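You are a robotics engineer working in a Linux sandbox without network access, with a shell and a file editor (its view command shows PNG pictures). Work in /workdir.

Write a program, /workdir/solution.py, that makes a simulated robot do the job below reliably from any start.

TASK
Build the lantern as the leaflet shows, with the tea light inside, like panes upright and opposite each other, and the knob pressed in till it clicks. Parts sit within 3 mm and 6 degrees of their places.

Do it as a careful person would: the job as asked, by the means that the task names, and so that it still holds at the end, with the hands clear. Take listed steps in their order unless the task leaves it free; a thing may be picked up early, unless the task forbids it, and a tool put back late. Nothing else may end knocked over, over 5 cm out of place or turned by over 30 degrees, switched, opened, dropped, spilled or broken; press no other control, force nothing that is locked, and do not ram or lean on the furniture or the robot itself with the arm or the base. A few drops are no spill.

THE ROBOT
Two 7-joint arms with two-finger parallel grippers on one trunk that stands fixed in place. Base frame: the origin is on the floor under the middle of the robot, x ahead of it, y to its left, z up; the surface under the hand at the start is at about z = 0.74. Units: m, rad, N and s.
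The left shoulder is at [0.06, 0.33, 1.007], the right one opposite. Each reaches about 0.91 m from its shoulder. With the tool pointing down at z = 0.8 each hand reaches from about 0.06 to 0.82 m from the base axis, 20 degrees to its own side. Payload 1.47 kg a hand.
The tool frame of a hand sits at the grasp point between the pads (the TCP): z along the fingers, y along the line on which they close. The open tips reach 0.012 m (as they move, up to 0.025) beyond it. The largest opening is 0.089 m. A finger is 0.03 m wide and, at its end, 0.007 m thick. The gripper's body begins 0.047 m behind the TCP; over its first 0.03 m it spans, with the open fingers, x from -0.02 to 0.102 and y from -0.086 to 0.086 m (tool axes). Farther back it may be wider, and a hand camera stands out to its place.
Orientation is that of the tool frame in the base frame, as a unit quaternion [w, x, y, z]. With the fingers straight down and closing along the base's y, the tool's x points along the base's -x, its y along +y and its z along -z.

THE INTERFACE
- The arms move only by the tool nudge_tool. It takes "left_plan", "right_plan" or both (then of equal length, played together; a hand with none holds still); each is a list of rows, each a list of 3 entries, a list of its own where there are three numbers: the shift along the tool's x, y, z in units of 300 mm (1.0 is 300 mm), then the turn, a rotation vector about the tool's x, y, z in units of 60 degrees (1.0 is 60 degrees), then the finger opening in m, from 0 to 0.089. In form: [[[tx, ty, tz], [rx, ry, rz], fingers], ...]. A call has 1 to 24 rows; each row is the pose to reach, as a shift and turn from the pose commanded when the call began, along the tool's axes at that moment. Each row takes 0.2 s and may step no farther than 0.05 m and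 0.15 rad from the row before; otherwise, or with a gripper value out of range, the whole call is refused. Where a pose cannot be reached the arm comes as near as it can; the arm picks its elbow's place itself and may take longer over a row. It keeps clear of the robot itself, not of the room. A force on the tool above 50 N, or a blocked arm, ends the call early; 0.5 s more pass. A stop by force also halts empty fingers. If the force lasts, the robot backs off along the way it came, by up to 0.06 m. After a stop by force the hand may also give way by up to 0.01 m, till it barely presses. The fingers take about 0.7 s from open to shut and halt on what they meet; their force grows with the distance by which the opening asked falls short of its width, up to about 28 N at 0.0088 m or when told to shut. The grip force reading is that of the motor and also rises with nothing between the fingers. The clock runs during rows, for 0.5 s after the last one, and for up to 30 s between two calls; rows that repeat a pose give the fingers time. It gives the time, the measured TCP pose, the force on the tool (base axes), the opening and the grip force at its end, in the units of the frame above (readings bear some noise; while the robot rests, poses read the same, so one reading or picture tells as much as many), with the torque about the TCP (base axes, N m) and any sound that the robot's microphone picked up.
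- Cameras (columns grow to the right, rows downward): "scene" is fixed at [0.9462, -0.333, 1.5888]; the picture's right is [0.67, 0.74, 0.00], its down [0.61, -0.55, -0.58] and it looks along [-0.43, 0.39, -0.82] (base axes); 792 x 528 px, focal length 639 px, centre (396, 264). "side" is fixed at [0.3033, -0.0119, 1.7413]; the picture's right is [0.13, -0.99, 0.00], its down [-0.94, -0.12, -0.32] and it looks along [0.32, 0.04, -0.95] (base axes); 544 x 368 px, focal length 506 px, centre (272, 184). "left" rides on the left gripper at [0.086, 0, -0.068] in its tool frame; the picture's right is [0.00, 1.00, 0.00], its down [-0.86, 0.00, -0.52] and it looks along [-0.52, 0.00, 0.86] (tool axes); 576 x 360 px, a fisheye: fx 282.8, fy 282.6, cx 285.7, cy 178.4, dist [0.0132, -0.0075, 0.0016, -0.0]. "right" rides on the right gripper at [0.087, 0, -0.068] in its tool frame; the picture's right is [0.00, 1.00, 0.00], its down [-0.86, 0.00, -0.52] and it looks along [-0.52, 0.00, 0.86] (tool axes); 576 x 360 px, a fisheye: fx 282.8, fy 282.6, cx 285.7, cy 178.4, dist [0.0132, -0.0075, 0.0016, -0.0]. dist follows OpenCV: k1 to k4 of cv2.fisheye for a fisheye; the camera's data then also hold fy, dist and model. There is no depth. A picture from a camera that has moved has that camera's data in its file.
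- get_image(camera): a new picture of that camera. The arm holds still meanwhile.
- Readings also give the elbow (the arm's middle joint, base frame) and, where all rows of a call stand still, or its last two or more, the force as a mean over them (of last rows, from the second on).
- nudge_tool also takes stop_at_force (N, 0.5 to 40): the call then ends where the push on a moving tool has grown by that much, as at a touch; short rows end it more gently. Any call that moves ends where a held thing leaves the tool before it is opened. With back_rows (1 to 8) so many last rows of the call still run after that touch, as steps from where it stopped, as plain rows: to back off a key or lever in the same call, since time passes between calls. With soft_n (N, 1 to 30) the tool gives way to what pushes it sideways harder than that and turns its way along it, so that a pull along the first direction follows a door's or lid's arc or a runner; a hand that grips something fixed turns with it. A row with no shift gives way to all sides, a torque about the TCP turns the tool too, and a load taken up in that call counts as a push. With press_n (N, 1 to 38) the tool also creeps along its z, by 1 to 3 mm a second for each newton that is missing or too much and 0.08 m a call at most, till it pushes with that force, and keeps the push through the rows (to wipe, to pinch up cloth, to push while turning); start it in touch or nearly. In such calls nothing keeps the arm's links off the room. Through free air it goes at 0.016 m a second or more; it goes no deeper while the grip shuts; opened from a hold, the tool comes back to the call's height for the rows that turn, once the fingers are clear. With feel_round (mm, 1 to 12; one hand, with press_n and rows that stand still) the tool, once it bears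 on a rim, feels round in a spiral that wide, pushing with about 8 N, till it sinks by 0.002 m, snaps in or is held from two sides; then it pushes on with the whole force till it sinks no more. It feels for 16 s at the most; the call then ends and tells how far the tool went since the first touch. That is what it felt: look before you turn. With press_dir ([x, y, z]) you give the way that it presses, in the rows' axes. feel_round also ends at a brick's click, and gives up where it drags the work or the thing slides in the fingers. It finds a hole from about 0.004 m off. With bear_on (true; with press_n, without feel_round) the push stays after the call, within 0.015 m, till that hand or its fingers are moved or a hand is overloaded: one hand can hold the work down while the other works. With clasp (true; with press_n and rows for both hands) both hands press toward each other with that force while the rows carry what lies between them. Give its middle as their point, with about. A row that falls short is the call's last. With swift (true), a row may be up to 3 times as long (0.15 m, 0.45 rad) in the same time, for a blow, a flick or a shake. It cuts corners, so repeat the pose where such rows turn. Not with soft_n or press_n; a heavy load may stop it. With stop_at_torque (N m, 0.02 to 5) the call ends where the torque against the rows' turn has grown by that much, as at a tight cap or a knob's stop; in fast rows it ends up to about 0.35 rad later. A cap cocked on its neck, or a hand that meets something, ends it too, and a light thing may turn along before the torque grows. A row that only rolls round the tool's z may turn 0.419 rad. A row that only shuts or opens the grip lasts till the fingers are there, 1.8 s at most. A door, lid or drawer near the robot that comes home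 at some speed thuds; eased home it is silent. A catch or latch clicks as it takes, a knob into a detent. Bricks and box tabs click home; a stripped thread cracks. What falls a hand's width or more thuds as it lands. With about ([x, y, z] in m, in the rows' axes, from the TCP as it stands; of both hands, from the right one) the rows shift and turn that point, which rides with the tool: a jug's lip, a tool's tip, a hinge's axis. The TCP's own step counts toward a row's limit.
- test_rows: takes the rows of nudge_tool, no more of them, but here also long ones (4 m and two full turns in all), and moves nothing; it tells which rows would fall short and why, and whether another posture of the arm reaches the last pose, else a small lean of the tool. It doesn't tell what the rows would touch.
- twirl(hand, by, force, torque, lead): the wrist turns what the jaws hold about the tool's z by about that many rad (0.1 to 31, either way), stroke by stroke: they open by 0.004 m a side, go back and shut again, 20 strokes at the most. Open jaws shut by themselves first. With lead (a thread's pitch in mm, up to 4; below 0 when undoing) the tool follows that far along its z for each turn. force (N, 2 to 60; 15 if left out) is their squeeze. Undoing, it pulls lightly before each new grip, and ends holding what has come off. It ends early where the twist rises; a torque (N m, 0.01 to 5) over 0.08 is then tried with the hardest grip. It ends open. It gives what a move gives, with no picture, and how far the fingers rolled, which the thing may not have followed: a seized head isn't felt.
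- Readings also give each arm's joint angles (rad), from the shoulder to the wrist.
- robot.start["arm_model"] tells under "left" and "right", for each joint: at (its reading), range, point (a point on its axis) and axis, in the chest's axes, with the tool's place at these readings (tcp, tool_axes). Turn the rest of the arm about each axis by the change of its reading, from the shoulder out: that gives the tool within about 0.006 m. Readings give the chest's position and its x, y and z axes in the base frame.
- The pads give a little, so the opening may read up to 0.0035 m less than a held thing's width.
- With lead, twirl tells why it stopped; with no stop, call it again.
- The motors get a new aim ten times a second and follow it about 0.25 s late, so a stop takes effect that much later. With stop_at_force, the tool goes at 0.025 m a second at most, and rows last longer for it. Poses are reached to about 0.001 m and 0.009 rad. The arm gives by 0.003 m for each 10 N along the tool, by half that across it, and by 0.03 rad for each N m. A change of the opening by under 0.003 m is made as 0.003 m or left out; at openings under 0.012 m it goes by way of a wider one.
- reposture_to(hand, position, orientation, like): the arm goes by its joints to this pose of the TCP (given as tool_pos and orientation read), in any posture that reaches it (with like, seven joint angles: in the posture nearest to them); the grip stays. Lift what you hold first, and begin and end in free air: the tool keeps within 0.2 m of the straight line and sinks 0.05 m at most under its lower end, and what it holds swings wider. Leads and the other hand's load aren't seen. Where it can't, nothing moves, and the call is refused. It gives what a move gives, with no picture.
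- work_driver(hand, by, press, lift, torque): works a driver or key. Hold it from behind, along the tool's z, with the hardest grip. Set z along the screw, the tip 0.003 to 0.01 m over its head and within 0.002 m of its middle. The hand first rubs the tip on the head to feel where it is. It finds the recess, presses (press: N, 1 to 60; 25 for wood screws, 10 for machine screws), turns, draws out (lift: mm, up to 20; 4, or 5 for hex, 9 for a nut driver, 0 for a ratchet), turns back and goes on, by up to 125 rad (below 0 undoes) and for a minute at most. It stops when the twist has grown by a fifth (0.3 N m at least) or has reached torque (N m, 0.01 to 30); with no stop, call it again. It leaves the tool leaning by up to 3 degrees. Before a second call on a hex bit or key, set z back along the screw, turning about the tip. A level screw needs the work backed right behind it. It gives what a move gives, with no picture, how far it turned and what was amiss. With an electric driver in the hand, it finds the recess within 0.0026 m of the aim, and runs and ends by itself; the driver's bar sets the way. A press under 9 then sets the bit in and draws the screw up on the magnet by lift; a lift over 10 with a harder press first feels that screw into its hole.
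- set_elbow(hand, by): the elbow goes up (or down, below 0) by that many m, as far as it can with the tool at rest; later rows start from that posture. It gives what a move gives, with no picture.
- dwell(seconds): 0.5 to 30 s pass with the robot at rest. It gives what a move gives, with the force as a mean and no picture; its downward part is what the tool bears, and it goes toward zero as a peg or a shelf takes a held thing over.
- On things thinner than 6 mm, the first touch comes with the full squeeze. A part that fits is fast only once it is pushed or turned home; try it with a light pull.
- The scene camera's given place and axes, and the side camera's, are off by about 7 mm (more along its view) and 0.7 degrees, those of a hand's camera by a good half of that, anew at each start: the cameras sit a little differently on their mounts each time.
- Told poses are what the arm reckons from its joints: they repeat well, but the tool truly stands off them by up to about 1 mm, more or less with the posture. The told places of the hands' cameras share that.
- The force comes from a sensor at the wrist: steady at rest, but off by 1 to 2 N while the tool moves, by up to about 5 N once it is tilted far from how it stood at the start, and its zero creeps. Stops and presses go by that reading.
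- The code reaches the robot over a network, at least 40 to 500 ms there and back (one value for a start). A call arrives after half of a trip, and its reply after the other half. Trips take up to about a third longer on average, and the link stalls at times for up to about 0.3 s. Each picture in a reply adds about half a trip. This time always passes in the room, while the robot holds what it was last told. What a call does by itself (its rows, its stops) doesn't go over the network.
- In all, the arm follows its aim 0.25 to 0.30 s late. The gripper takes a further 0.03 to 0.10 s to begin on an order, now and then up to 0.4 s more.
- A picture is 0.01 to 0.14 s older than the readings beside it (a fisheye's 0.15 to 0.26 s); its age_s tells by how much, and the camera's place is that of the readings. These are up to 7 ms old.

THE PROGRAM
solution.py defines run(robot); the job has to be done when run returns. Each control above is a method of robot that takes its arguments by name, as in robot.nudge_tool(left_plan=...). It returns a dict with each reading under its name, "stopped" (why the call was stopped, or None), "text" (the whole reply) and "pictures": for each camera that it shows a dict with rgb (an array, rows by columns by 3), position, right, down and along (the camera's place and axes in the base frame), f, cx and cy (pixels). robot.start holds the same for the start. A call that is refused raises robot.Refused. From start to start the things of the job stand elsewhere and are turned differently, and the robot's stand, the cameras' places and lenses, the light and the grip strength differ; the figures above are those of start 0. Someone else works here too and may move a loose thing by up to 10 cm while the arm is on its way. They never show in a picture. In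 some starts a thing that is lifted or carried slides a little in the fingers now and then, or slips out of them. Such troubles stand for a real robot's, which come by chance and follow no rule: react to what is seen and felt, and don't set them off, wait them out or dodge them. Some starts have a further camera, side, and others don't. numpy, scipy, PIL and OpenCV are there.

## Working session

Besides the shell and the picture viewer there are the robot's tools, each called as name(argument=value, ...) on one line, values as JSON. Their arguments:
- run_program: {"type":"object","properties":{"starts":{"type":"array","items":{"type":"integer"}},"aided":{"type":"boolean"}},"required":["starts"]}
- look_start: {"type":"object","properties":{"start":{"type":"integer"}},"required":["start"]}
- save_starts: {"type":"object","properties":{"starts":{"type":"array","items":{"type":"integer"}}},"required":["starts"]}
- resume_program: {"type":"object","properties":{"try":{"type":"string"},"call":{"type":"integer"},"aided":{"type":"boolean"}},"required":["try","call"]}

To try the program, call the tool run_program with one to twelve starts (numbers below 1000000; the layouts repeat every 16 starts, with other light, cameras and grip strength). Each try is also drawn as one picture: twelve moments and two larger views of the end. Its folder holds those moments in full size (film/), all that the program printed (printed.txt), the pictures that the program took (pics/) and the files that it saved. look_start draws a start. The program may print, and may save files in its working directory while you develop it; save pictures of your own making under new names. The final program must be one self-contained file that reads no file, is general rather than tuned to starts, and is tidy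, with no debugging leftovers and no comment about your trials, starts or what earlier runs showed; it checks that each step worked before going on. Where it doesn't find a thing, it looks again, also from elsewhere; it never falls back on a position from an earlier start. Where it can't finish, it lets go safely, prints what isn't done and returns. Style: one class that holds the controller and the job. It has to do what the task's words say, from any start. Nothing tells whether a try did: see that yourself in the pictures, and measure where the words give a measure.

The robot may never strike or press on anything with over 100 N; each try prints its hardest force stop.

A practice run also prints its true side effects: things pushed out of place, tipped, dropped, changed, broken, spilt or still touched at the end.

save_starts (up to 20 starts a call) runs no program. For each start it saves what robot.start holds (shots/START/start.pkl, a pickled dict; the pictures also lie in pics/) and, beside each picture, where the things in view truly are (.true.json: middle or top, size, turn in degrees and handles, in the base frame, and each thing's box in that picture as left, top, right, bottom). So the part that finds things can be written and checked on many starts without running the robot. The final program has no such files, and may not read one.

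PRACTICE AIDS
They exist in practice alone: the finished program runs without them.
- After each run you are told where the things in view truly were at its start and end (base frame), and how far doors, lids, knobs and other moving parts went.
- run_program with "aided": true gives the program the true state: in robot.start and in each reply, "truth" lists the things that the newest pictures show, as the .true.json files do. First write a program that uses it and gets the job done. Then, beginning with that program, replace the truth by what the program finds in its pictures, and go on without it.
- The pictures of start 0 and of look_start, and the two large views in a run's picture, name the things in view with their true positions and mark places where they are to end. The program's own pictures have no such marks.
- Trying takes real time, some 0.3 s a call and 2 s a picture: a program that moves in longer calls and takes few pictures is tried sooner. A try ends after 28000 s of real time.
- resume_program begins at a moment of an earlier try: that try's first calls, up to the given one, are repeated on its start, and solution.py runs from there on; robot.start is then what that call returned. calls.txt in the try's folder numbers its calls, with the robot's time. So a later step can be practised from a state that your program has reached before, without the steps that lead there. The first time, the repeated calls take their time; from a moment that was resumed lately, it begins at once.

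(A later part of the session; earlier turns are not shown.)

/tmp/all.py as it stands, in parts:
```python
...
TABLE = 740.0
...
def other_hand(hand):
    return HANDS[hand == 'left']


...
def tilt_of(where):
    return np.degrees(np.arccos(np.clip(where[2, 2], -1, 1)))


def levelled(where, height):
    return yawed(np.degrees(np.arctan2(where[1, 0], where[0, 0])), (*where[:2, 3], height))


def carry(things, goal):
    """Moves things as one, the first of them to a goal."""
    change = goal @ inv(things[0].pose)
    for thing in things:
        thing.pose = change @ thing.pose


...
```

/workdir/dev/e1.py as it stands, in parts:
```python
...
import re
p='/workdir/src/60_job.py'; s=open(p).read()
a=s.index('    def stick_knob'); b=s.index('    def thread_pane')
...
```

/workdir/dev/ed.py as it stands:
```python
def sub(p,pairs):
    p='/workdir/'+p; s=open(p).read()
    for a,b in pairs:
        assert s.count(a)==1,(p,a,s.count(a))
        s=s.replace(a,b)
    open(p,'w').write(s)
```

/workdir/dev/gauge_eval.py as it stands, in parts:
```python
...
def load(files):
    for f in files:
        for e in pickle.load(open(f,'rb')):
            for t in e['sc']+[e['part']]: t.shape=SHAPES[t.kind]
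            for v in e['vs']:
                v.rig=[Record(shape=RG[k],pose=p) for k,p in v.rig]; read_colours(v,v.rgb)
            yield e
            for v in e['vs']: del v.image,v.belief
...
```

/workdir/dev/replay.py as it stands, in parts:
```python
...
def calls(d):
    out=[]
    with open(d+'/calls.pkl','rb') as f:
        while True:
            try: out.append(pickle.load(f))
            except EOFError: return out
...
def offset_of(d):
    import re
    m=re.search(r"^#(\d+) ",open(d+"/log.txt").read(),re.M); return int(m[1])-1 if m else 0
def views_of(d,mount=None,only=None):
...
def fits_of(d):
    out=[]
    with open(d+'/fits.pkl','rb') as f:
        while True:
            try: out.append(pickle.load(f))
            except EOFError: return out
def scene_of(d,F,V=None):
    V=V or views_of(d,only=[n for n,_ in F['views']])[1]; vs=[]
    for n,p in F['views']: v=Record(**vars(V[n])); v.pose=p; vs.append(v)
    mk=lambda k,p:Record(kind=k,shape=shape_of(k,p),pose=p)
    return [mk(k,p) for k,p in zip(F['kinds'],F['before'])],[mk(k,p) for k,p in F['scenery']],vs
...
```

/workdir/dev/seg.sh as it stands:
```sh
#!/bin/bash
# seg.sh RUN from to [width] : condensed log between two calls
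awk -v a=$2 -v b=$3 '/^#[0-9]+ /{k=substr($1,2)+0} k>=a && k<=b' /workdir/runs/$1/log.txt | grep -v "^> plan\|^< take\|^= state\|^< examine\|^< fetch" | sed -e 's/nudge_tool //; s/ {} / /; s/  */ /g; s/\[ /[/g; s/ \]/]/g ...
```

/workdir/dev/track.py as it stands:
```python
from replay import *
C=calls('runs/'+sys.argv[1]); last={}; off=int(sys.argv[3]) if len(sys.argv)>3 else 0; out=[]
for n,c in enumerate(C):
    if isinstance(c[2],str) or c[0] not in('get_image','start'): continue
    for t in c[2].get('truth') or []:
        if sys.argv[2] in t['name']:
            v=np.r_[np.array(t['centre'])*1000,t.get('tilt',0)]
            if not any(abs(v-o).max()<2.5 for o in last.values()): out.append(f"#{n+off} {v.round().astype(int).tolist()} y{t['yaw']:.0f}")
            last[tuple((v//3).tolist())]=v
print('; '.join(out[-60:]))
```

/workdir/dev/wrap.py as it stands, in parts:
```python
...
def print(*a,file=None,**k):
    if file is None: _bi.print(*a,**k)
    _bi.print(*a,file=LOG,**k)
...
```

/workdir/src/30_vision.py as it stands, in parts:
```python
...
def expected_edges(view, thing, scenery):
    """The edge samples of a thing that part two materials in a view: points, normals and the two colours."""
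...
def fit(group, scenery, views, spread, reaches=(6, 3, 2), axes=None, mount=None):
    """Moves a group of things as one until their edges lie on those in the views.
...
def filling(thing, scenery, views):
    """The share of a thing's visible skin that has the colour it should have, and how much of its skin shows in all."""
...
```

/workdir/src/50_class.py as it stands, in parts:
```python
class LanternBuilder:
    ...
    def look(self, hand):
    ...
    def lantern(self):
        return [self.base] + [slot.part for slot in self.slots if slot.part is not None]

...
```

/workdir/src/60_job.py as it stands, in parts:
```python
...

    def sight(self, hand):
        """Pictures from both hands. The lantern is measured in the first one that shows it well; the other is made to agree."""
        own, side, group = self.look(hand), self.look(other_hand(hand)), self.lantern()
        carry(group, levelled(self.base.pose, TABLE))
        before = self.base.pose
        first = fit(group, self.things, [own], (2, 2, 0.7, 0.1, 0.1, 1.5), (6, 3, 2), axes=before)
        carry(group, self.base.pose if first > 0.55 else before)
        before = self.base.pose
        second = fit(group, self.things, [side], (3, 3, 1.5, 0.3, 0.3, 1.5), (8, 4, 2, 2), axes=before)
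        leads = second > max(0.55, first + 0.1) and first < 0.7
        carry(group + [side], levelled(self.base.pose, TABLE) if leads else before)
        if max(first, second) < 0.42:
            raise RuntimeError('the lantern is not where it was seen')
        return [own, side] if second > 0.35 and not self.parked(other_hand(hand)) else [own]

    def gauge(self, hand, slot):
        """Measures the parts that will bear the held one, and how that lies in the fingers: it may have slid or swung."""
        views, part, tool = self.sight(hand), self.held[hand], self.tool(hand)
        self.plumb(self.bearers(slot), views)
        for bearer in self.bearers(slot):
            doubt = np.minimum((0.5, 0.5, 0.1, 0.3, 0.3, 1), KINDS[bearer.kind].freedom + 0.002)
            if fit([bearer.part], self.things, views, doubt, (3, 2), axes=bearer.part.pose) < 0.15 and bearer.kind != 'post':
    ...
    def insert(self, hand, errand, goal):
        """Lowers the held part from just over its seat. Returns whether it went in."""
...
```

```bash
cd /workdir/dev; python - <<'E'
from ed import sub
s=open('/workdir/src/60_job.py').read()
a=s.index('    def sight(self, hand):'); b=s.index('        if max(first, second) < 0.42:')
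new='''    def sight(self, hand):
        """Pictures from both hands. The lantern is measured in the working hand's, or in both if that shows it badly.

        The other camera's pose is then made to agree.
        """
        own, side, group = self.look(hand), self.look(other_hand(hand)), self.lantern()

        def trial(start, views, spread, reaches):
            carry(group, start)
            return fit(group, self.things, views, spread, reaches, axes=start), self.base.pose

        before = levelled(self.base.pose, TABLE)
        first, place = trial(before, [own], (2, 2, 0.7, 0.1, 0.1, 1.5), (6, 3, 2))
        place = place if first > 0.55 else before
        second, seen = trial(place, [side], (3, 3, 1.5, 0.3, 0.3, 1.5), (8, 4, 2, 2))
        if first < 0.7 and second > max(0.55, first + 0.1):
            place = trial(levelled(seen, TABLE), [side], (3, 3, 0.02, 0.02, 0.02, 1.5), (5, 3, 2))[1]
            place = trial(place, [own, side], (1, 1, 0.02, 0.02, 0.02, 1), (3, 2))[1]
        carry(group, seen)
        carry(group + [side], place)
'''
open('/workdir/src/60_job.py','w').write(s[:a]+new+s[b:])
E
python - <<'E'
from replay import *
C=calls('/workdir/runs/034_start108'); print([l for l in C[453][2]['text'].split('\n') if not l.startswith(('left_','right_','chest'))])
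E
cd ..; bash dev/seg.sh 034_start108 425 456 200; grep -h "press_n" runs/034_*/log.txt | grep snap | sed -e "s/, 'press_dir[^]]*\]//" | cut -c1-150
```

```text
['t: 1080.1', "right joints allow a turn about the tool's z of: [1.047, -5.061]", 'heard: snap', 'stops so far: 1, the hardest at 50 N', 'stopped in row 2 (right hand): the force on the tool passed its limit at 50 N (the readings are from after the stop); the commanded pose is now the measured one']
#425 R p=[474.4 -73.4 929.5] w=18.1 F=[-0.3, 1.3, 0.0] 
#426 R p=[474.7 -73.6 929.6] w=18.1 F=[0.1, 1.4, 0.1] 
> insert ['right', 'knob']
#427 R {saf3} p=[475.1 -73.9 926.7] w=17.5 F=[-0.3, 1.1, 0.2] STOP5
#428 R {'press_n': 6.1} p=[474.6 -74. 926.] w=17.5 F=[0.5, 1.1, 5.7] 
#429 R {'press_n': 11.1} p=[475. -73.5 925.5] w=17.5 F=[-0.2, -0.5, 10.3] 
#430 R {'press_n': 2.1} p=[475.8 -74.6 925.8] w=17.5 F=[-0.5, 1.8, 1.3] 
#431 R {'press_n': 10.1} p=[475.4 -73.6 925.4] w=17.5 F=[0.0, -0.1, 9.7] 
#432 R {'press_n': 15.1} p=[474.9 -73.7 924.3] w=17.5 F=[0.6, -0.5, 15.0] 
#433 R {'press_n': 2.1} p=[474.8 -73.7 924.4] w=17.5 F=[0.3, 1.3, 3.2] 
#434  fit roof v=1 q=0.93 ERR [2.32 -0.65 -0.22] yaw 0.0 tilt 0.1/0
#435 R p=[474.5 -74.7 928.] w=17.5 F=[0.5, 1.3, -0.6] 
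#436  fit roof v=1 q=0.51 ERR [2.32 0.35 0.42] yaw 0.0 tilt 0.1/0
#437 R {saf3} p=[474.5 -74.3 924.3] w=17.5 F=[0.3, 1.5, 1.0] STOP5
< insert 0.2s True
#438 R p=[474.4 -74.3 924.4] w=28.4 F=[0.1, 1.7, 0.5] 
#439 R p=[506.1 -98.4 930.2] w=28.4 F=[0.1, 1.4, 1.0] 
#440 #441  fit base+ v=1 q=0.71 ERR [1.84 0.93 -0.61] yaw 0.4 tilt 0.0/0
 fit base+ v=1 q=0.83 ERR [-0.76 -0.52 0.85] yaw 0.3 tilt 0.4/0
 fit knob v=2 q=0.80 ERR [1.31 -0.38 -1.25] yaw -0.3 tilt 1.1/1
placed knob [-1.4 0.2 3.4]
< put 2.2s 
> press_knob []
#442 L p=[444. 416.2 1048.3] w=88.8 F=[-0.7, 0.0, 0.8] 
#443 L p=[370.5 540. 1060.] w=88.8 F=[-0.6, 0.3, 0.6] 
#444 R p=[456.7 -36. 1028.6] w=0.0 F=[0.1, 1.1, 0.3] 
#445 R p=[462.3 -65.3 963.3] w=0.0 F=[-0.5, 1.1, 0.3] 
#446 #447  fit base+ v=1 q=0.81 ERR [-0.65 1.42 0.95] yaw 0.6 tilt 0.0/0
 fit base+ v=1 q=0.00 ERR [-0.65 1.42 0.95] yaw 0.6 tilt 0.0/0
#448 R p=[460.5 -65.2 963.4] w=0.0 F=[-0.7, 1.1, 0.3] 
#449 R {saf3} p=[460.3 -64.6 952.4] w=0.0 F=[-0.5, 0.8, 0.7] STOP11
#450 R {'press_n': 9.3} p=[461.2 -64.5 952.2] w=0.0 F=[-1.9, -0.1, 9.6] 
#451 R {'press_n': 15.3} p=[460.9 -64. 952.2] w=0.0 F=[-1.8, -0.8, 15.4] 
#452 R {'press_n': 21.3} p=[461.2 -63.8 951.1] w=0.0 F=[-2.5, -1.1, 21.1] 
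#453 R {'press_n': 27.3} p=[461. -64.4 948.6] w=0.0 F=[-0.9, 0.5, 1.4] stopped in row 2 (right hand): the force on the tool passed its limit at 50 N (the reading ['heard: snap', 'stops so far: 1, the 
#454 R {'press_n': 2.3} p=[460.6 -64.8 948.3] w=0.0 F=[0.0, 1.5, 2.8] ['stops so far: 1, the hardest at 50 N']
#455 R p=[459.8 -64.7 987.2] w=0.0 F=[-0.3, 0.8, 0.3] ['stops so far: 1, the hardest at 50 N']
< press_knob 1.2s 
> check []
#456 R p=[465.4 -86.7 1038.9] w=88.8 F=[-0.3, 1.0, 0.2] ['stops so far: 1, the hardest at 50 N']
#420 t=875.4 nudge_tool left n=6 {'press_n': 21.2} p=[553.2 -29.1 948.2] w=0.0 F=[-2.1, 1.8, 21.6]  ['heard: snap']
#500 t=1341.5 nudge_tool left n=6 {'press_n': 21.5} p=[468.5 -50.  948.8] w=0.0 F=[-1.4, 3.2, 21.4]  ['heard: snap']
#402 t=1063.3 nudge_tool right n=6 {'press_n': 20.6} p=[486.3  69.7 921. ] w=17.9 F=[-1.0, -2.3, 17.0]  ['heard: snap']
#453 t=1080.1 nudge_tool right n=6 {'press_n': 27.3} p=[461.  -64.4 948.6] w=0.0 F=[-0.9, 0.5, 1.4] stopped in row 2 (right hand): the force on the to
#593 t=1251.6 nudge_tool right n=6 {'press_n': 20.7} p=[564.1  24.8 948.1] w=0.0 F=[-2.4, -1.7, 18.3]  ['heard: snap']
#464 t=1009.8 nudge_tool left n=6 {'press_n': 27.8} p=[511.1  85.6 948.4] w=0.0 F=[-3.4, 0.6, 27.8]  ['heard: snap']
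#461 t=1032.0 nudge_tool right n=6 {'press_n': 27.4} p=[623.4   5.5 947.9] w=0.0 F=[-3.2, -1.3, 25.7]  ['heard: snap']
#870 t=2124.0 nudge_tool left n=6 {'press_n': 26.6} p=[481.1 -46.7 948.3] w=0.0 F=[-0.3, 0.1, 0.7] stopped in row 3 (left hand): the force on the tool
```

```bash
cd /workdir; bash dev/seg.sh 034_start111 346 372 200; python dev/track.py 034_start111 "top frame"; bash dev/seg.sh 034_start120 197 303 150 | grep -v "^#[0-9]* R p" | head -80
```

```text
#346 #347 L p=[518.4 344. 860.6] w=88.8 F=[-1.8, -0.5, -0.1] 
#348  fit frame v=2 q=0.96 ERR [0.19 0.08 0.33] yaw -0.3 tilt 0.2/0
< plan 0.4s ('left', 1, 32, 90, 0, 0, 0)
> take ['frame']
#349 L p=[518.4 344. 860.6] w=45.6 F=[-1.8, -0.4, -0.1] 
#350 L p=[565.8 354.1 829.9] w=45.6 F=[-1.3, -0.5, -0.1] 
#351 L p=[577.8 352.9 819.1] w=45.6 F=[-1.1, -0.3, -0.2] 
#352  fit frame v=3 q=0.96 ERR [0.33 0.04 0.52] yaw -0.4 tilt 0.1/0
#353 L p=[578.2 353.7 809.3] w=45.6 F=[-1.1, -0.4, -0.1] 
#354 L {saf5} p=[577.5 353.4 779.8] w=45.6 F=[-0.9, -0.5, -0.1] 
#355 L p=[577.5 353.5 779.9] w=32.8 F=[-1.7, -0.4, 2.0] 
#356 L p=[578. 353.3 814.9] w=32.8 F=[-0.9, -0.4, -0.7] 
> put ['left', 'frame']
#357 L p=[524.7 93.4 912.7] w=32.8 F=[-1.0, -0.2, -0.6] 
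#358 R p=[473.7 -162.4 1017.5] w=88.3 F=[-0.8, -1.2, -0.6] 
#359 R p=[328.9 39.9 994.8] w=88.3 F=[-0.9, -0.9, -0.2] 
#360 #361  fit base+ v=1 q=0.64 ERR [0.67 0.31 -0.76] yaw -0.4 tilt 0.1/0
 fit base+ v=1 q=0.92 ERR [-0.03 0.95 -0.62] yaw -0.5 tilt 0.3/0
 fit post v=2 q=0.91 ERR [-0.19 0.36 0.57] yaw -1.0 tilt 0.7/0
 fit frame v=2 q=0.77 ERR [0.48 0.26 0.94] yaw 0.4 tilt 0.6/0
< put 2.2s 
> straighten ['post']
#362 R p=[470.1 -400.8 1038.1] w=88.3 F=[-0.7, -1.3, -0.5] 
#363 R p=[370.6 -539.8 1061.] w=88.3 F=[-0.7, -1.3, -0.6] 
#364 L p=[484.5 418.4 1015.2] w=0.0 F=[-0.9, -0.4, -0.4] stopped in row 10 (left hand): the held thing left the tool; the commanded pose is now the ['heard: thud, thud']
Setback: the frame slipped out of the fingers.
> survey []
#365 L p=[484.7 418.2 1015.3] w=8.0 F=[-0.9, -0.2, -0.3] 
#366 L p=[484. 419.8 1065.4] w=8.0 F=[-1.0, -0.3, -0.4] 
#367 L p=[369.9 539.9 1059.8] w=8.0 F=[-0.8, -0.4, -0.3] 
#368 L p=[520.8 460.4 1035.8] w=88.3 F=[-0.9, -0.2, -0.2] 
#369 #370 L p=[463.2 327. 952.7] w=88.3 F=[-1.2, -0.1, -0.3] 
#371 #372 L p=[343.6 395.2 953.4] w=88.3 F=[-1.4, -0.4, -0.3] 
#0 [534, 356, 757, 0] y-93; #360 [481, 95, 890, 0] y-93; #369 [-20, 214, 49, 0] y-179
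#197  fit red pane v=2 q=0.92 ERR [-0.56 -0.97 -1.28] yaw -0.1 tilt 1.4/2
< plan 1.6s ('right', 23, 3, 180, 22, 1, 0)
> take ['red pane']
#200  fit red pane v=3 q=0.80 ERR [-0.44 -0.62 -1.52] yaw 0.3 tilt 1.7/2
#202 R {saf5} p=[653.8 -167.5 822.5] w=22.8 F=[0.2, 0.0, 0.1] 
> put ['right', 'red pane']
#206 L p=[540.3 143.7 1013.1] w=88.8 F=[0.0, -0.1, 0.4] 
#207 #208  fit base+ v=1 q=0.94 ERR [-0.64 -0.38 -1.77] yaw 0.2 tilt 0.1/0
 fit base+ v=1 q=0.93 ERR [-0.02 -0.65 -2.61] yaw -0.1 tilt 0.1/0
 fit post v=2 q=0.95 ERR [-0.72 -1.19 -0.88] yaw -0.6 tilt 0.2/0
 fit red pane v=2 q=0.78 ERR [0.27 -0.9 -0.09] yaw -0.1 tilt 0.2/0
#210 #211  fit base+ v=1 q=0.94 ERR [-0.49 -0.21 -1.33] yaw 0.2 tilt 0.0/0
 fit base+ v=1 q=0.92 ERR [-0.14 -0.86 -2.81] yaw -0.0 tilt 0.1/0
 fit post v=2 q=0.97 ERR [-0.59 -1.09 -0.39] yaw -0.8 tilt 0.2/0
 fit red pane v=2 q=0.80 ERR [-0.35 -0.29 0.28] yaw -0.1 tilt 0.3/0
> insert ['right', 'red pane']
#213 R {saf4} p=[567.4 -16.3 903.3] w=2.7 F=[0.0, 0.0, -0.2] 
#214 #215  fit base+ v=1 q=0.94 ERR [-0.35 -0.23 -1.67] yaw 0.2 tilt 0.0/0
 fit base+ v=1 q=0.91 ERR [0.03 -1.11 -3.06] yaw -0.0 tilt 0.1/0
 fit post v=2 q=0.88 ERR [-0.52 -1.1 -0.98] yaw -0.7 tilt 0.4/0
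#216 R {saf4} p=[567.1 -16. 854.] w=2.7 F=[0.1, 0.0, -0.3] 
#217 R {saf4} p=[567.9 -16.5 851.3] w=2.7 F=[0.0, -0.1, -0.3] 
#218 #219  fit base+ v=1 q=0.87 ERR [-0.51 -0.04 -1.12] yaw 0.2 tilt 0.1/0
 fit base+ v=1 q=0.88 ERR [-0.13 -0.94 -2.96] yaw -0.2 tilt 0.1/0
 fit post v=2 q=0.82 ERR [0.31 -0.27 -0.72] yaw -0.9 tilt 0.0/0
< insert 0.6s False
#221 #222  fit base+ v=1 q=0.82 ERR [-0.27 -0.03 -2.16] yaw 0.3 tilt 0.0/0
 fit base+ v=1 q=0.92 ERR [-0.2 -0.61 -2.56] yaw 0.1 tilt 0.1/0
 fit post v=2 q=0.95 ERR [-0.71 -1.25 -1.44] yaw 2.9 tilt 0.1/0
 fit red pane v=2 q=0.80 ERR [-0.19 -0.52 -0.51] yaw 0.0 tilt 0.2/0
> insert ['right', 'red pane']
#224 R {saf4} p=[567.6 -16.9 903.9] w=2.7 F=[0.1, -0.2, -0.6] 
#225 #226  fit base+ v=1 q=0.93 ERR [-0.33 -0.3 -1.61] yaw 0.3 tilt 0.0/0
 fit base+ v=1 q=0.93 ERR [-0.09 -1.04 -2.82] yaw 0.0 tilt 0.1/0
 fit post v=2 q=0.93 ERR [-0.59 -1.55 -0.92] yaw 2.3 tilt 0.3/0
#227 R {saf4} p=[567.4 -16.2 854.3] w=2.7 F=[0.2, -0.3, -0.3] 
#228 R {saf4} p=[567.3 -16.3 851.7] w=2.7 F=[0.2, -0.2, -0.4] 
#229 #230  fit base+ v=1 q=0.86 ERR [-0.37 0.18 -1.21] yaw 0.3 tilt 0.0/0
 fit base+ v=1 q=0.88 ERR [-0.09 -1.05 -3.01] yaw -0.0 tilt 0.1/0
 fit post v=2 q=0.82 ERR [0.27 0.02 -0.87] yaw -1.6 tilt 0.3/0
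< insert 0.7s False
#232 #233  fit base+ v=1 q=0.83 ERR [-0.61 -0.16 -1.89] yaw 0.3 tilt 0.0/0
 fit base+ v=1 q=0.92 ERR [-0.43 -0.52 -2.44] yaw 0.0 tilt 0.2/0
 fit post v=2 q=0.95 ERR [-0.86 -1.23 -1.18] yaw 1.9 tilt 0.1/0
 fit red pane v=2 q=0.85 ERR [-0. -0.82 -0.85] yaw 0.0 tilt 0.4/0
> insert ['right', 'red pane']
#240 R {saf4} p=[568. -17.4 903.7] w=2.7 F=[0.1, 0.0, -0.1] 
#241 #242  fit base+ v=1 q=0.90 ERR [-0.36 0.08 -1.86] yaw 0.2 tilt 0.0/0
 fit base+ v=1 q=0.94 ERR [-0.23 -0.92 -2.79] yaw -0.1 tilt 0.1/0
 fit post v=2 q=0.89 ERR [-0.53 -0.8 -2.57] yaw 3.1 tilt 0.3/0
#243 R {saf4} p=[567.8 -16.6 854.1] w=2.7 F=[0.0, -0.1, -0.3] 
#244 R {saf4} p=[567.7 -16.7 852.1] w=2.7 F=[0.3, -0.1, 0.0] 
#245 #246  fit base+ v=1 q=0.85 ERR [-0.64 0.05 -1.19] yaw 0.3 tilt 0.0/0
 fit base+ v=1 q=0.88 ERR [-0.16 -1.03 -2.94] yaw -0.1 tilt 0.1/0
 fit post v=2 q=0.82 ERR [0.1 -0.13 -0.86] yaw -1.2 tilt 0.2/0
< insert 0.7s False
#248 #249  fit base+ v=1 q=0.82 ERR [-0.43 -0.19 -1.72] yaw 0.3 tilt 0.0/0
 fit base+ v=1 q=0.92 ERR [-0.48 -0.81 -2.57] yaw 0.0 tilt 0.2/0
 fit post v=2 q=0.97 ERR [-0.77 -1.29 -0.97] yaw 1.1 tilt 0.1/0
 fit red pane v=2 q=0.85 ERR [-0.55 -0.64 -0.82] yaw -0.3 tilt 0.1/0
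> insert ['right', 'red pane']
#251 R {saf4} p=[568. -16.1 903.4] w=2.7 F=[0.3, 0.0, 0.0] 
#252 #253  fit base+ v=1 q=0.92 ERR [-0.45 -0.01 -1.9] yaw 0.2 tilt 0.0/0
 fit base+ v=1 q=0.93 ERR [-0.11 -1.22 -3.06] yaw 0.0 tilt 0.1/0
 fit post v=2 q=0.93 ERR [-0.75 -1.07 -1.26] yaw -0.4 tilt 0.4/0
#254 R {saf4} p=[568. -15.4 853.5] w=2.7 F=[0.0, 0.1, -0.3] 
#255 R {saf4} p=[568.2 -15.4 851.4] w=2.7 F=[0.0, 0.1, -0.3] 
#256 #257  fit base+ v=1 q=0.84 ERR [-0.68 0.12 -0.93] yaw 0.2 tilt 0.1/0
 fit base+ v=1 q=0.89 ERR [-0.04 -0.69 -3.02] yaw -0.0 tilt 0.1/0
 fit post v=2 q=0.84 ERR [-0.23 -0.94 -0.67] yaw -0.4 tilt 0.1/0
< insert 0.6s False
#259 #260  fit base+ v=1 q=0.81 ERR [-0.6 -0.2 -1.67] yaw 0.2 tilt 0.0/0
 fit base+ v=1 q=0.90 ERR [-0.22 -1.38 -3.16] yaw -0.0 tilt 0.2/0
 fit post v=2 q=0.96 ERR [-0.86 -0.81 -0.67] yaw -1.3 tilt 0.2/0
 fit red pane v=2 q=0.81 ERR [-0.09 -0.85 -0.1] yaw -0.3 tilt 0.1/0
> insert ['right', 'red pane']
#267 R {saf4} p=[567.9 -16.4 903.8] w=2.7 F=[0.1, -0.1, -0.3] 
#268 #269  fit base+ v=1 q=0.92 ERR [-0.57 0.06 -1.83] yaw 0.2 tilt 0.0/0
 fit base+ v=1 q=0.94 ERR [-0.07 -1.25 -3.08] yaw -0.0 tilt 0.1/0
 fit post v=2 q=0.90 ERR [-0.7 -0.63 -1.06] yaw -0.7 tilt 0.2/0
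```

```bash
cd /workdir; grep -ho "hardest at [0-9]* N" runs/*/log.txt | sort | uniq -c; grep -h "press_n" runs/0*/log.txt | grep snap | sed -e "s/.*'press_n': \([0-9]*\).* w=\([0-9]*\).*F=\[[^,]*,[^,]*, \([-0-9.]*\)\]\(.\{12\}\).*/\1 w\2 F\3\4/" | sort -n | tr '\n' ';'; echo; cat > dev/t22.py <<'E'
# plumb: chosen tilt against the true one, and the support of the upright pose
from replay import *
out=[]
for d in sorted(sum([glob.glob(f'/workdir/runs/{p}_*') for p in sys.argv[1:]],[])):
    if not os.path.exists(d+'/fits.pkl'): continue
    F=[f for f in fits_of(d) if f['kinds']==['post'] and tuple(f['spread'])==(0.3,0.3,0.3,3,3,0.5)]
    G=[]
    for f in F:
        if tilt_of(f['before'][0])<2: G.append([f])
        elif G: G[-1].append(f)
    C=calls(d); off=offset_of(d); pick=[]
    for g in G:
        best=max(g,key=lambda f:f['q']-0.05*(f is not g[0])); tilt=tilt_of(best['after'][0]) if best['q']-0.05*(best is not g[0])>0.5 else 0
        T=[t for n,_ in g[0]['views'] for t in C[n-off][2].get('truth') or [] if t['name']=='grooved post' and norm(np.array(t['centre'][:2])*1000-g[0]['before'][0][:2,3])<15]
        if not T: continue
        true=T[-1]['tilt']
        if tilt>1.7 or true>=2: pick.append((g,best,tilt,true))
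    del C
    print(d[-12:],len(G),len(pick),flush=True)
    if len(pick)>14: pick=[pick[i] for i in np.linspace(0,len(pick)-1,14).astype(int)]
    if not pick: continue
    V=views_of(d,only=[n for p in pick for n,_ in p[0][0]['views']])[1]
    for g,best,tilt,true in pick:
        (t,),s,vs=scene_of(d,g[0],V); p0=t.pose
        q0=fit([t],s,vs,(0.3,0.3,0.3,0.3,0.3,0.5),(3,2),axes=p0)
        t.pose=best['after'][0]; shown=filling(t,s,vs); n=sum(len(expected_edges(v,t,s+[t])[0]) for v in vs)
        out.append((d[-12:],g[0]['n'],len(vs),true,round(float(tilt),1),round(best['q'],2),round(q0,2),n,[(round(f['q'],2),round(float(tilt_of(f['after'][0])),1)) for f in g]))
pickle.dump(out,open('/tmp/t22.pkl','wb'))
E
cd dev; time python t22.py 028 029 030 034 | tr '\n' ';'; python - <<'E'
import pickle
o=pickle.load(open('/tmp/t22.pkl','rb'))
for name,R in (('false alarm',[r for r in o if r[3]<2 and r[4]>1.7]),('missed',[r for r in o if r[3]>=2 and r[4]<=1.7]),('hit',[r for r in o if r[3]>=2 and r[4]>1.7])):
    print(name,len(R))
    if name=='hit': print(sorted((r[3],round(float(r[5]-r[6]),2)) for r in R)); continue
    for r in R: print('  ',r[0],r[1],'v',r[2],'true',r[3],'est',r[4],'q',float(r[5]),'up',float(r[6]),'n',r[7],[(float(a),b) for a,b in r[8]] if name=='missed' else '')
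E
```

```text
      1 hardest at 165 N
    418 hardest at 50 N
     94 hardest at 52 N
2 w0 F2.7  ['heard: s;11 w17 F8.4  ['heard: s;13 w17 F13.3  ['heard: s;14 w18 F13.6  ['heard: s;15 w0 F11.4  ['heard: s;15 w0 F14.5  ['heard: s;15 w0 F16.1  ['heard: s;18 w0 F18.2  ['heard: s;20 w0 F16.6  ['heard: s;20 w0 F18.3  ['heard: s;20 w17 F17.0  ['heard: s;21 w0 F18.1  ['heard: s;21 w0 F20.6  ['heard: s;21 w0 F21.0  ['heard: s;21 w0 F21.2  ['heard: s;21 w0 F21.4  ['heard: s;21 w0 F21.6  ['heard: s;21 w0 F21.6  ['heard: s;21 w0 F22.1  ['heard: s;25 w18 F21.9  ['heard: s;26 w0 F0.7 stopped in ;26 w0 F26.8  ['heard: s;26 w0 F27.1  ['heard: s;27 w0 F1.4 stopped in ;27 w0 F24.4  ['heard: s;27 w0 F25.3  ['heard: s;27 w0 F25.7  ['heard: s;27 w0 F26.3  ['heard: s;27 w0 F26.7  ['heard: s;27 w0 F27.0  ['heard: s;27 w0 F27.1  ['heard: s;27 w0 F27.4  ['heard: s;27 w0 F27.8  ['heard: s;27 w0 F28.1  ['heard: s;27 w0 F36.6  ['heard: s;28 w0 F27.3  ['heard: s;33 w0 F32.4  ['heard: s;
/028_start83 86 22;/028_start84 172 95;/028_start91 102 3;/028_start92 62 17;/029_start85 112 28;/029_start86 83 3;/029_start87 66 0;/029_start90 66 0;030_start100 72 2;030_start101 95 2;030_start102 63 0;030_start104 75 2;030_start105 84 4;/030_start96 96 43;034_start103 62 0;034_start106 64 2;034_start107 62 0;034_start108 64 2;034_start109 0 0;034_start110 0 0;034_start111 206 2;034_start112 117 28;034_start120 120 11;/034_start97 65 3;/034_start98 63 1;/034_start99 165 66;false alarm 27
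   /028_start84 343 v 5 true 0 est 2.4 q 0.95 up 0.95 n 199 
   /028_start91 456 v 2 true 0 est 4.2 q 0.89 up 0.89 n 50 
   /028_start91 470 v 2 true 1 est 3.5 q 0.9 up 0.92 n 51 
   /029_start86 347 v 2 true 0 est 4.7 q 0.73 up 0.7 n 26 
   /029_start86 379 v 2 true 0 est 3.0 q 0.73 up 0.57 n 81 
   030_start104 304 v 2 true 0 est 1.8 q 0.65 up 0.55 n 77 
   030_start104 332 v 2 true 0 est 2.1 q 0.65 up 0.5 n 149 
   030_start105 325 v 2 true 1 est 1.9 q 0.88 up 0.9 n 64 
   030_start105 337 v 2 true 0 est 1.9 q 0.89 up 0.89 n 63 
   030_start105 414 v 2 true 0 est 4.5 q 0.76 up 0.76 n 44 
   030_start105 414 v 2 true 0 est 4.5 q 0.78 up 0.71 n 99 
   034_start111 361 v 2 true 0 est 1.9 q 0.9 up 0.88 n 45 
   034_start111 544 v 5 true 0 est 1.9 q 0.76 up 0.72 n 99 
   034_start112 308 v 2 true 0 est 1.9 q 0.84 up 0.7 n 113 
   034_start120 219 v 2 true 0 est 5.5 q 0.74 up 0.71 n 35 
   034_start120 230 v 2 true 0 est 4.1 q 0.71 up 0.74 n 34 
   034_start120 246 v 2 true 0 est 4.7 q 0.72 up 0.68 n 35 
   034_start120 257 v 2 true 0 est 4.0 q 0.73 up 0.68 n 36 
   034_start120 273 v 2 true 0 est 5.0 q 0.75 up 0.72 n 34 
   034_start120 284 v 2 true 0 est 3.2 q 0.68 up 0.69 n 35 
   034_start120 399 v 2 true 0 est 2.5 q 0.58 up 0.6 n 77 
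   034_start120 409 v 2 true 0 est 2.6 q 0.59 up 0.63 n 76 
   034_start120 416 v 2 true 1 est 2.8 q 0.57 up 0.57 n 77 
   034_start120 460 v 2 true 0 est 1.9 q 0.86 up 0.88 n 54 
   /034_start97 361 v 2 true 0 est 2.3 q 0.61 up 0.54 n 62 
   /034_start98 354 v 2 true 0 est 2.2 q 0.64 up 0.44 n 112 
   /034_start99 700 v 2 true 0 est 2.2 q 0.57 up 0.6 n 94 
missed 80
   /028_start83 183 v 2 true 180 est 0.1 q 0.9 up 0.9 n 206 [(0.9, 0.1)]
   /028_start83 208 v 2 true 180 est 0.5 q 0.93 up 0.93 n 119 [(0.93, 0.5)]
   /028_start83 266 v 2 true 180 est 0.3 q 0.93 up 0.94 n 129 [(0.93, 0.3)]
   /028_start83 283 v 2 true 180 est 0.2 q 0.96 up 0.96 n 118 [(0.96, 0.2)]
   /028_start83 290 v 2 true 180 est 0.5 q 0.94 up 0.94 n 86 [(0.94, 0.5)]
   /028_start83 298 v 2 true 180 est 0.3 q 0.88 up 0.86 n 109 [(0.88, 0.3)]
   /028_start83 330 v 2 true 180 est 0.1 q 0.92 up 0.91 n 163 [(0.92, 0.1)]
   /028_start83 352 v 2 true 180 est 0.2 q 0.78 up 0.78 n 196 [(0.78, 0.2), (0.78, 0.2), (0.77, 0.2), (0.78, 0.2), (0.77, 0.2)]
   /028_start83 357 v 2 true 180 est 0.1 q 0.88 up 0.9 n 141 [(0.88, 0.1)]
   /028_start83 365 v 2 true 180 est 0.2 q 0.84 up 0.82 n 139 [(0.84, 0.2)]
   /028_start83 384 v 2 true 180 est 0.3 q 0.88 up 0.87 n 143 [(0.88, 0.3)]
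   /028_start83 393 v 4 true 180 est 0.4 q 0.78 up 0.79 n 238 [(0.78, 0.4), (0.79, 0.5), (0.56, 0.2), (0.43, 1.2), (0.78, 0.4)]
   /028_start83 430 v 5 true 180 est 0.1 q 0.89 up 0.91 n 260 [(0.89, 0.1)]
   /028_start83 474 v 2 true 180 est 0.1 q 0.82 up 0.82 n 72 [(0.82, 0.1)]
   /028_start84 192 v 2 true 180 est 0.1 q 0.92 up 0.92 n 203 [(0.92, 0.1)]
   /028_start84 440 v 5 true 180 est 0.1 q 0.89 up 0.9 n 478 [(0.89, 0.1)]
   /028_start84 540 v 5 true 180 est 0.1 q 0.94 up 0.94 n 437 [(0.94, 0.1)]
   /028_start84 643 v 2 true 180 est 0.1 q 0.94 up 0.94 n 104 [(0.94, 0.1)]
   /028_start84 691 v 2 true 180 est 0.3 q 0.79 up 0.74 n 160 [(0.79, 0.3), (0.79, 0.3), (0.79, 0.3), (0.36, 2.4), (0.34, 3.2)]
   /028_start84 792 v 24 true 180 est 0.1 q 0.86 up 0.86 n 1387 [(0.86, 0.1)]
   /028_start84 850 v 2 true 180 est 0.4 q 0.85 up 0.87 n 144 [(0.85, 0.4)]
   /028_start84 936 v 24 true 180 est 0.5 q 0.77 up 0.78 n 1136 [(0.77, 0.5), (0.79, 0.4), (0.78, 0.5), (0.77, 0.5), (0.78, 0.5)]
   /028_start84 994 v 24 true 180 est 0.1 q 0.83 up 0.84 n 934 [(0.83, 0.1)]
   /028_start84 1074 v 24 true 180 est 0.0 q 0.79 up 0.78 n 1229 [(0.79, 0.0), (0.79, 0.0), (0.78, 0.0), (0.81, 0.0)]
   /028_start84 1134 v 15 true 180 est 0.1 q 0.8 up 0.81 n 690 [(0.8, 0.1), (0.82, 0.1)]
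   /028_start84 1216 v 15 true 180 est 0.2 q 0.82 up 0.82 n 637 [(0.82, 0.2)]
   /028_start92 215 v 2 true 180 est 0.2 q 0.92 up 0.93 n 183 [(0.92, 0.2)]
   /028_start92 246 v 2 true 180 est 0.1 q 0.93 up 0.93 n 204 [(0.93, 0.1)]
   /028_start92 271 v 2 true 180 est 0.2 q 0.85 up 0.85 n 141 [(0.85, 0.2)]
   /028_start92 299 v 2 true 180 est 0.2 q 0.97 up 0.97 n 206 [(0.97, 0.2)]
   /028_start92 317 v 2 true 180 est 0.1 q 0.93 up 0.93 n 193 [(0.93, 0.1)]
   /028_start92 325 v 2 true 180 est 0.1 q 0.95 up 0.94 n 152 [(0.95, 0.1)]
   /028_start92 329 v 2 true 180 est 0.2 q 0.86 up 0.84 n 97 [(0.86, 0.2)]
   /028_start92 333 v 2 true 180 est 0.1 q 0.84 up 0.85 n 137 [(0.84, 0.1)]
   /028_start92 367 v 2 true 180 est 0.0 q 0.88 up 0.87 n 128 [(0.88, 0.0)]
   /028_start92 387 v 2 true 180 est 0.4 q 0.77 up 0.77 n 150 [(0.77, 0.4), (0.77, 0.4), (0.77, 0.4), (0.77, 0.4), (0.77, 0.4)]
   /028_start92 391 v 2 true 180 est 0.1 q 0.72 up 0.72 n 98 [(0.66, 0.1), (0.68, 0.1), (0.72, 0.1), (0.71, 0.1), (0.72, 0.0)]
   /028_start92 395 v 2 true 180 est 0.0 q 0.5 up 0.44 n 33 [(0.5, 0.5), (0.53, 3.5), (0.47, 0.6), (0.5, 0.3), (0.53, 4.0)]
   /028_start92 399 v 2 true 180 est 0.2 q 0.61 up 0.59 n 92 [(0.61, 0.2), (0.62, 0.2), (0.37, 1.5), (0.63, 0.2), (0.6, 0.3)]
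   /028_start92 449 v 2 true 180 est 0.5 q 0.93 up 0.93 n 55 [(0.93, 0.5)]
   /029_start85 333 v 2 true 180 est 0.4 q 0.95 up 0.95 n 152 [(0.95, 0.4)]
   /029_start85 356 v 2 true 180 est 0.1 q 0.89 up 0.9 n 123 [(0.89, 0.1)]
   /029_start85 371 v 2 true 180 est 0.1 q 0.9 up 0.9 n 122 [(0.9, 0.1)]
   /029_start85 454 v 5 true 180 est 0.3 q 0.77 up 0.77 n 193 [(0.77, 0.3), (0.77, 0.3), (0.77, 0.3), (0.78, 0.3), (0.77, 0.3)]
   /029_start85 510 v 5 true 180 est 0.1 q 0.77 up 0.77 n 174 [(0.77, 0.1), (0.78, 0.2), (0.74, 0.2), (0.76, 0.1), (0.76, 0.1)]
   /029_start85 591 v 2 true 180 est 0.5 q 0.78 up 0.74 n 140 [(0.78, 0.5), (0.8, 0.5), (0.76, 0.5), (0.75, 0.5), (0.74, 0.6)]
   /029_start85 599 v 2 true 180 est 0.5 q 0.87 up 0.87 n 81 [(0.87, 0.5)]
   /029_start85 607 v 2 true 180 est 0.4 q 0.75 up 0.73 n 126 [(0.75, 0.4), (0.73, 0.3), (0.77, 0.4), (0.75, 0.4), (0.73, 0.3)]
   /029_start85 703 v 5 true 180 est 0.3 q 0.78 up 0.79 n 306 [(0.78, 0.3), (0.79, 0.2), (0.78, 0.3), (0.79, 0.3), (0.78, 0.3)]
   /029_start85 909 v 2 true 180 est 0.9 q 0.86 up 0.92 n 52 [(0.86, 0.9)]
   /030_start96 226 v 2 true 180 est 0.5 q 0.88 up 0.9 n 158 [(0.88, 0.5)]
   /030_start96 345 v 2 true 180 est 0.1 q 0.84 up 0.87 n 155 [(0.84, 0.1)]
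   /030_start96 366 v 2 true 180 est 0.1 q 0.84 up 0.85 n 168 [(0.84, 0.1)]
   /030_start96 378 v 2 true 180 est 0.0 q 0.86 up 0.84 n 105 [(0.86, 0.0)]
   /030_start96 405 v 5 true 180 est 0.2 q 0.95 up 0.95 n 472 [(0.95, 0.2)]
   /030_start96 432 v 2 true 180 est 0.3 q 0.82 up 0.84 n 64 [(0.82, 0.3)]
   /030_start96 453 v 2 true 180 est 0.1 q 0.75 up 0.74 n 173 [(0.75, 0.1), (0.75, 0.2), (0.75, 0.1), (0.72, 0.2), (0.75, 0.2)]
   /030_start96 456 v 2 true 180 est 0.2 q 0.76 up 0.76 n 178 [(0.76, 0.2), (0.76, 0.2), (0.38, 5.8), (0.76, 0.2), (0.75, 0.1)]
   /030_start96 467 v 2 true 179 est 1.5 q 0.9 up 0.9 n 65 [(0.9, 1.5)]
   /030_start96 500 v 5 true 180 est 0.0 q 0.85 up 0.85 n 271 [(0.85, 0.0)]
   /030_start96 523 v 15 true 180 est 0.1 q 0.8 up 0.8 n 762 [(0.8, 0.1), (0.8, 0.1), (0.79, 0.1), (0.8, 0.1), (0.81, 0.1)]
   /030_start96 579 v 5 true 180 est 0.5 q 0.85 up 0.84 n 271 [(0.85, 0.5)]
   /030_start96 611 v 5 true 180 est 0.5 q 0.83 up 0.84 n 199 [(0.83, 0.5)]
   /030_start96 664 v 2 true 180 est 0.0 q 0.09 up 0.0 n 6 [(0.0, 0.1), (0.09, 6.3), (0.0, 5.1), (0.0, 5.0), (0.0, 5.0)]
   034_start112 355 v 2 true 2 est 1.7 q 0.68 up 0.58 n 33 [(0.68, 1.7), (0.57, 1.6), (0.6, 10.3), (0.52, 10.0), (0.59, 9.9)]
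   034_start112 413 v 2 true 2 est 0.0 q 0.46 up 0.57 n 33 [(0.46, 4.4), (0.5, 1.6), (0.49, 11.0), (0.5, 10.6), (0.49, 10.9)]
   034_start112 537 v 2 true 7 est 0.0 q 0.23 up 0.09 n 164 [(0.13, 2.5), (0.15, 6.1), (0.23, 7.2), (0.11, 9.6), (0.14, 5.2)]
   /034_start99 199 v 2 true 180 est 0.5 q 0.93 up 0.91 n 174 [(0.93, 0.5)]
   /034_start99 312 v 2 true 180 est 0.4 q 0.92 up 0.93 n 181 [(0.92, 0.4)]
   /034_start99 348 v 2 true 180 est 0.0 q 0.84 up 0.83 n 200 [(0.84, 0.0)]
   /034_start99 424 v 5 true 180 est 0.0 q 0.29 up 0.28 n 80 [(0.29, 1.1), (0.28, 1.1), (0.22, 8.5), (0.27, 1.8), (0.3, 0.3)]
   /034_start99 533 v 2 true 180 est 1.1 q 0.85 up 0.85 n 62 [(0.85, 1.1)]
   /034_start99 550 v 2 true 180 est 0.2 q 0.81 up 0.81 n 59 [(0.81, 0.2)]
   /034_start99 570 v 2 true 2 est 1.7 q 0.68 up 0.69 n 50 [(0.68, 1.7), (0.68, 1.7), (0.69, 1.7), (0.69, 1.7), (0.68, 1.7)]
   /034_start99 594 v 2 true 178 est 1.5 q 0.83 up 0.81 n 50 [(0.83, 1.5)]
   /034_start99 606 v 2 true 180 est 0.1 q 0.87 up 0.87 n 64 [(0.87, 0.1)]
   /034_start99 630 v 2 true 178 est 1.7 q 0.87 up 0.86 n 55 [(0.87, 1.7)]
   /034_start99 727 v 2 true 180 est 0.3 q 0.76 up 0.76 n 67 [(0.76, 0.3), (0.77, 0.4), (0.72, 0.6), (0.76, 0.2), (0.75, 0.6)]
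   /034_start99 739 v 2 true 180 est 0.6 q 0.74 up 0.75 n 95 [(0.74, 0.6), (0.75, 0.5), (0.74, 0.8), (0.74, 0.5), (0.71, 0.7)]
   /034_start99 780 v 2 true 180 est 0.7 q 0.8 up 0.81 n 98 [(0.8, 0.7)]
hit 26
[(2, -0.01), (2, 0.03), (2, 0.28), (3, 0.13), (3, 0.24), (3, 0.32), (7, 0.33), (7, 0.39), (7, 0.43), (7, 0.44), (7, 0.5), (7, 0.53), (7, 0.54), (7, 0.57), (7, 0.58), (7, 0.59), (7, 0.63), (7, 0.63), (7, 0.63), (7, 0.67), (7, 0.68), (7, 0.68), (11, 0.2), (11, 0.56), (174, 0.14), (180, 0.02)]
real	0m57.098s
user	1m37.160s
sys	0m3.344s
```

```bash
cd /workdir; grep -l "hardest at 165" runs/*/log.txt; awk '/^#[0-9]+ /{n=substr($1,2)} n+0>464 && /^(> (take |straighten|put|set_down|shove|fetch|examine)|Setback|placed|< plan .*\()/{print n":"$0}' runs/034_start112/log.txt | cut -c1-80 | head -40; python - <<'E'
import sys; sys.path.insert(0,'/workdir/dev')
from replay import *
F=[f for f in fits_of('/workdir/runs/034_start112') if f['n']==417 and f['kinds']==['post']]
for f in F: print(f['before'][0][:2,3].round(), round(float(tilt_of(f['before'][0])),1), round(float(f['q']),2), round(float(tilt_of(f['after'][0])),1), f['after'][0][:2,2].round(2))
E
```

```text
runs/014_start48/log.txt
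465:Setback: a post does not stand upright.
480:> fetch ['post']
480:> examine ['post']
489:placed post [-0.6 -0.7  0.4]
489:> fetch ['red pane']
489:> examine ['red pane']
498:< plan 1.1s ('left', 23, 3, 0, 22, 3, 0)
498:> take ['red pane']
507:> straighten ['post']
529:Setback: a post does not stand upright.
531:> straighten ['post']
553:Setback: a post does not stand upright.
555:> straighten ['post']
578:Setback: a post does not stand upright.
581:> straighten ['post']
603:Setback: a post does not stand upright.
606:> set_down ['left']
606:Setback: the left hand has no clear way.
607:> set_down ['left']
607:Setback: the left hand has no clear way.
608:> set_down ['left']
608:Setback: the left hand has no clear way.
609:> set_down ['left']
609:Setback: the left hand has no clear way.
610:> set_down ['left']
610:Setback: the left hand has no clear way.
611:> set_down ['left']
611:Setback: the left hand has no clear way.
612:> set_down ['left']
612:Setback: the left hand has no clear way.
613:> set_down ['left']
613:Setback: the left hand has no clear way.
614:> set_down ['left']
614:Setback: the left hand has no clear way.
615:> set_down ['left']
615:Setback: the left hand has no clear way.
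615:> set_down ['left']
[645.   2.] 0.0 0.07 0.4 [-0.   -0.01]
[645.   2.] 5.0 0.21 2.4 [-0.04 -0.  ]
[645.   2.] 5.0 0.47 5.6 [-0.09 -0.04]
[645.   2.] 5.0 0.18 2.8 [-0.05 -0.  ]
[645.   2.] 5.0 0.51 7.1 [ 0.02 -0.12]
[628.  85.] 0.0 0.66 0.5 [-0.01  0.  ]
[628.  85.] 5.0 0.22 4.9 [-0.03  0.08]
[628.  85.] 5.0 0.67 0.4 [-0.01  0.  ]
[628.  85.] 5.0 0.38 3.2 [-0.06 -0.01]
[628.  85.] 5.0 0.66 0.6 [-0.01  0.  ]
```

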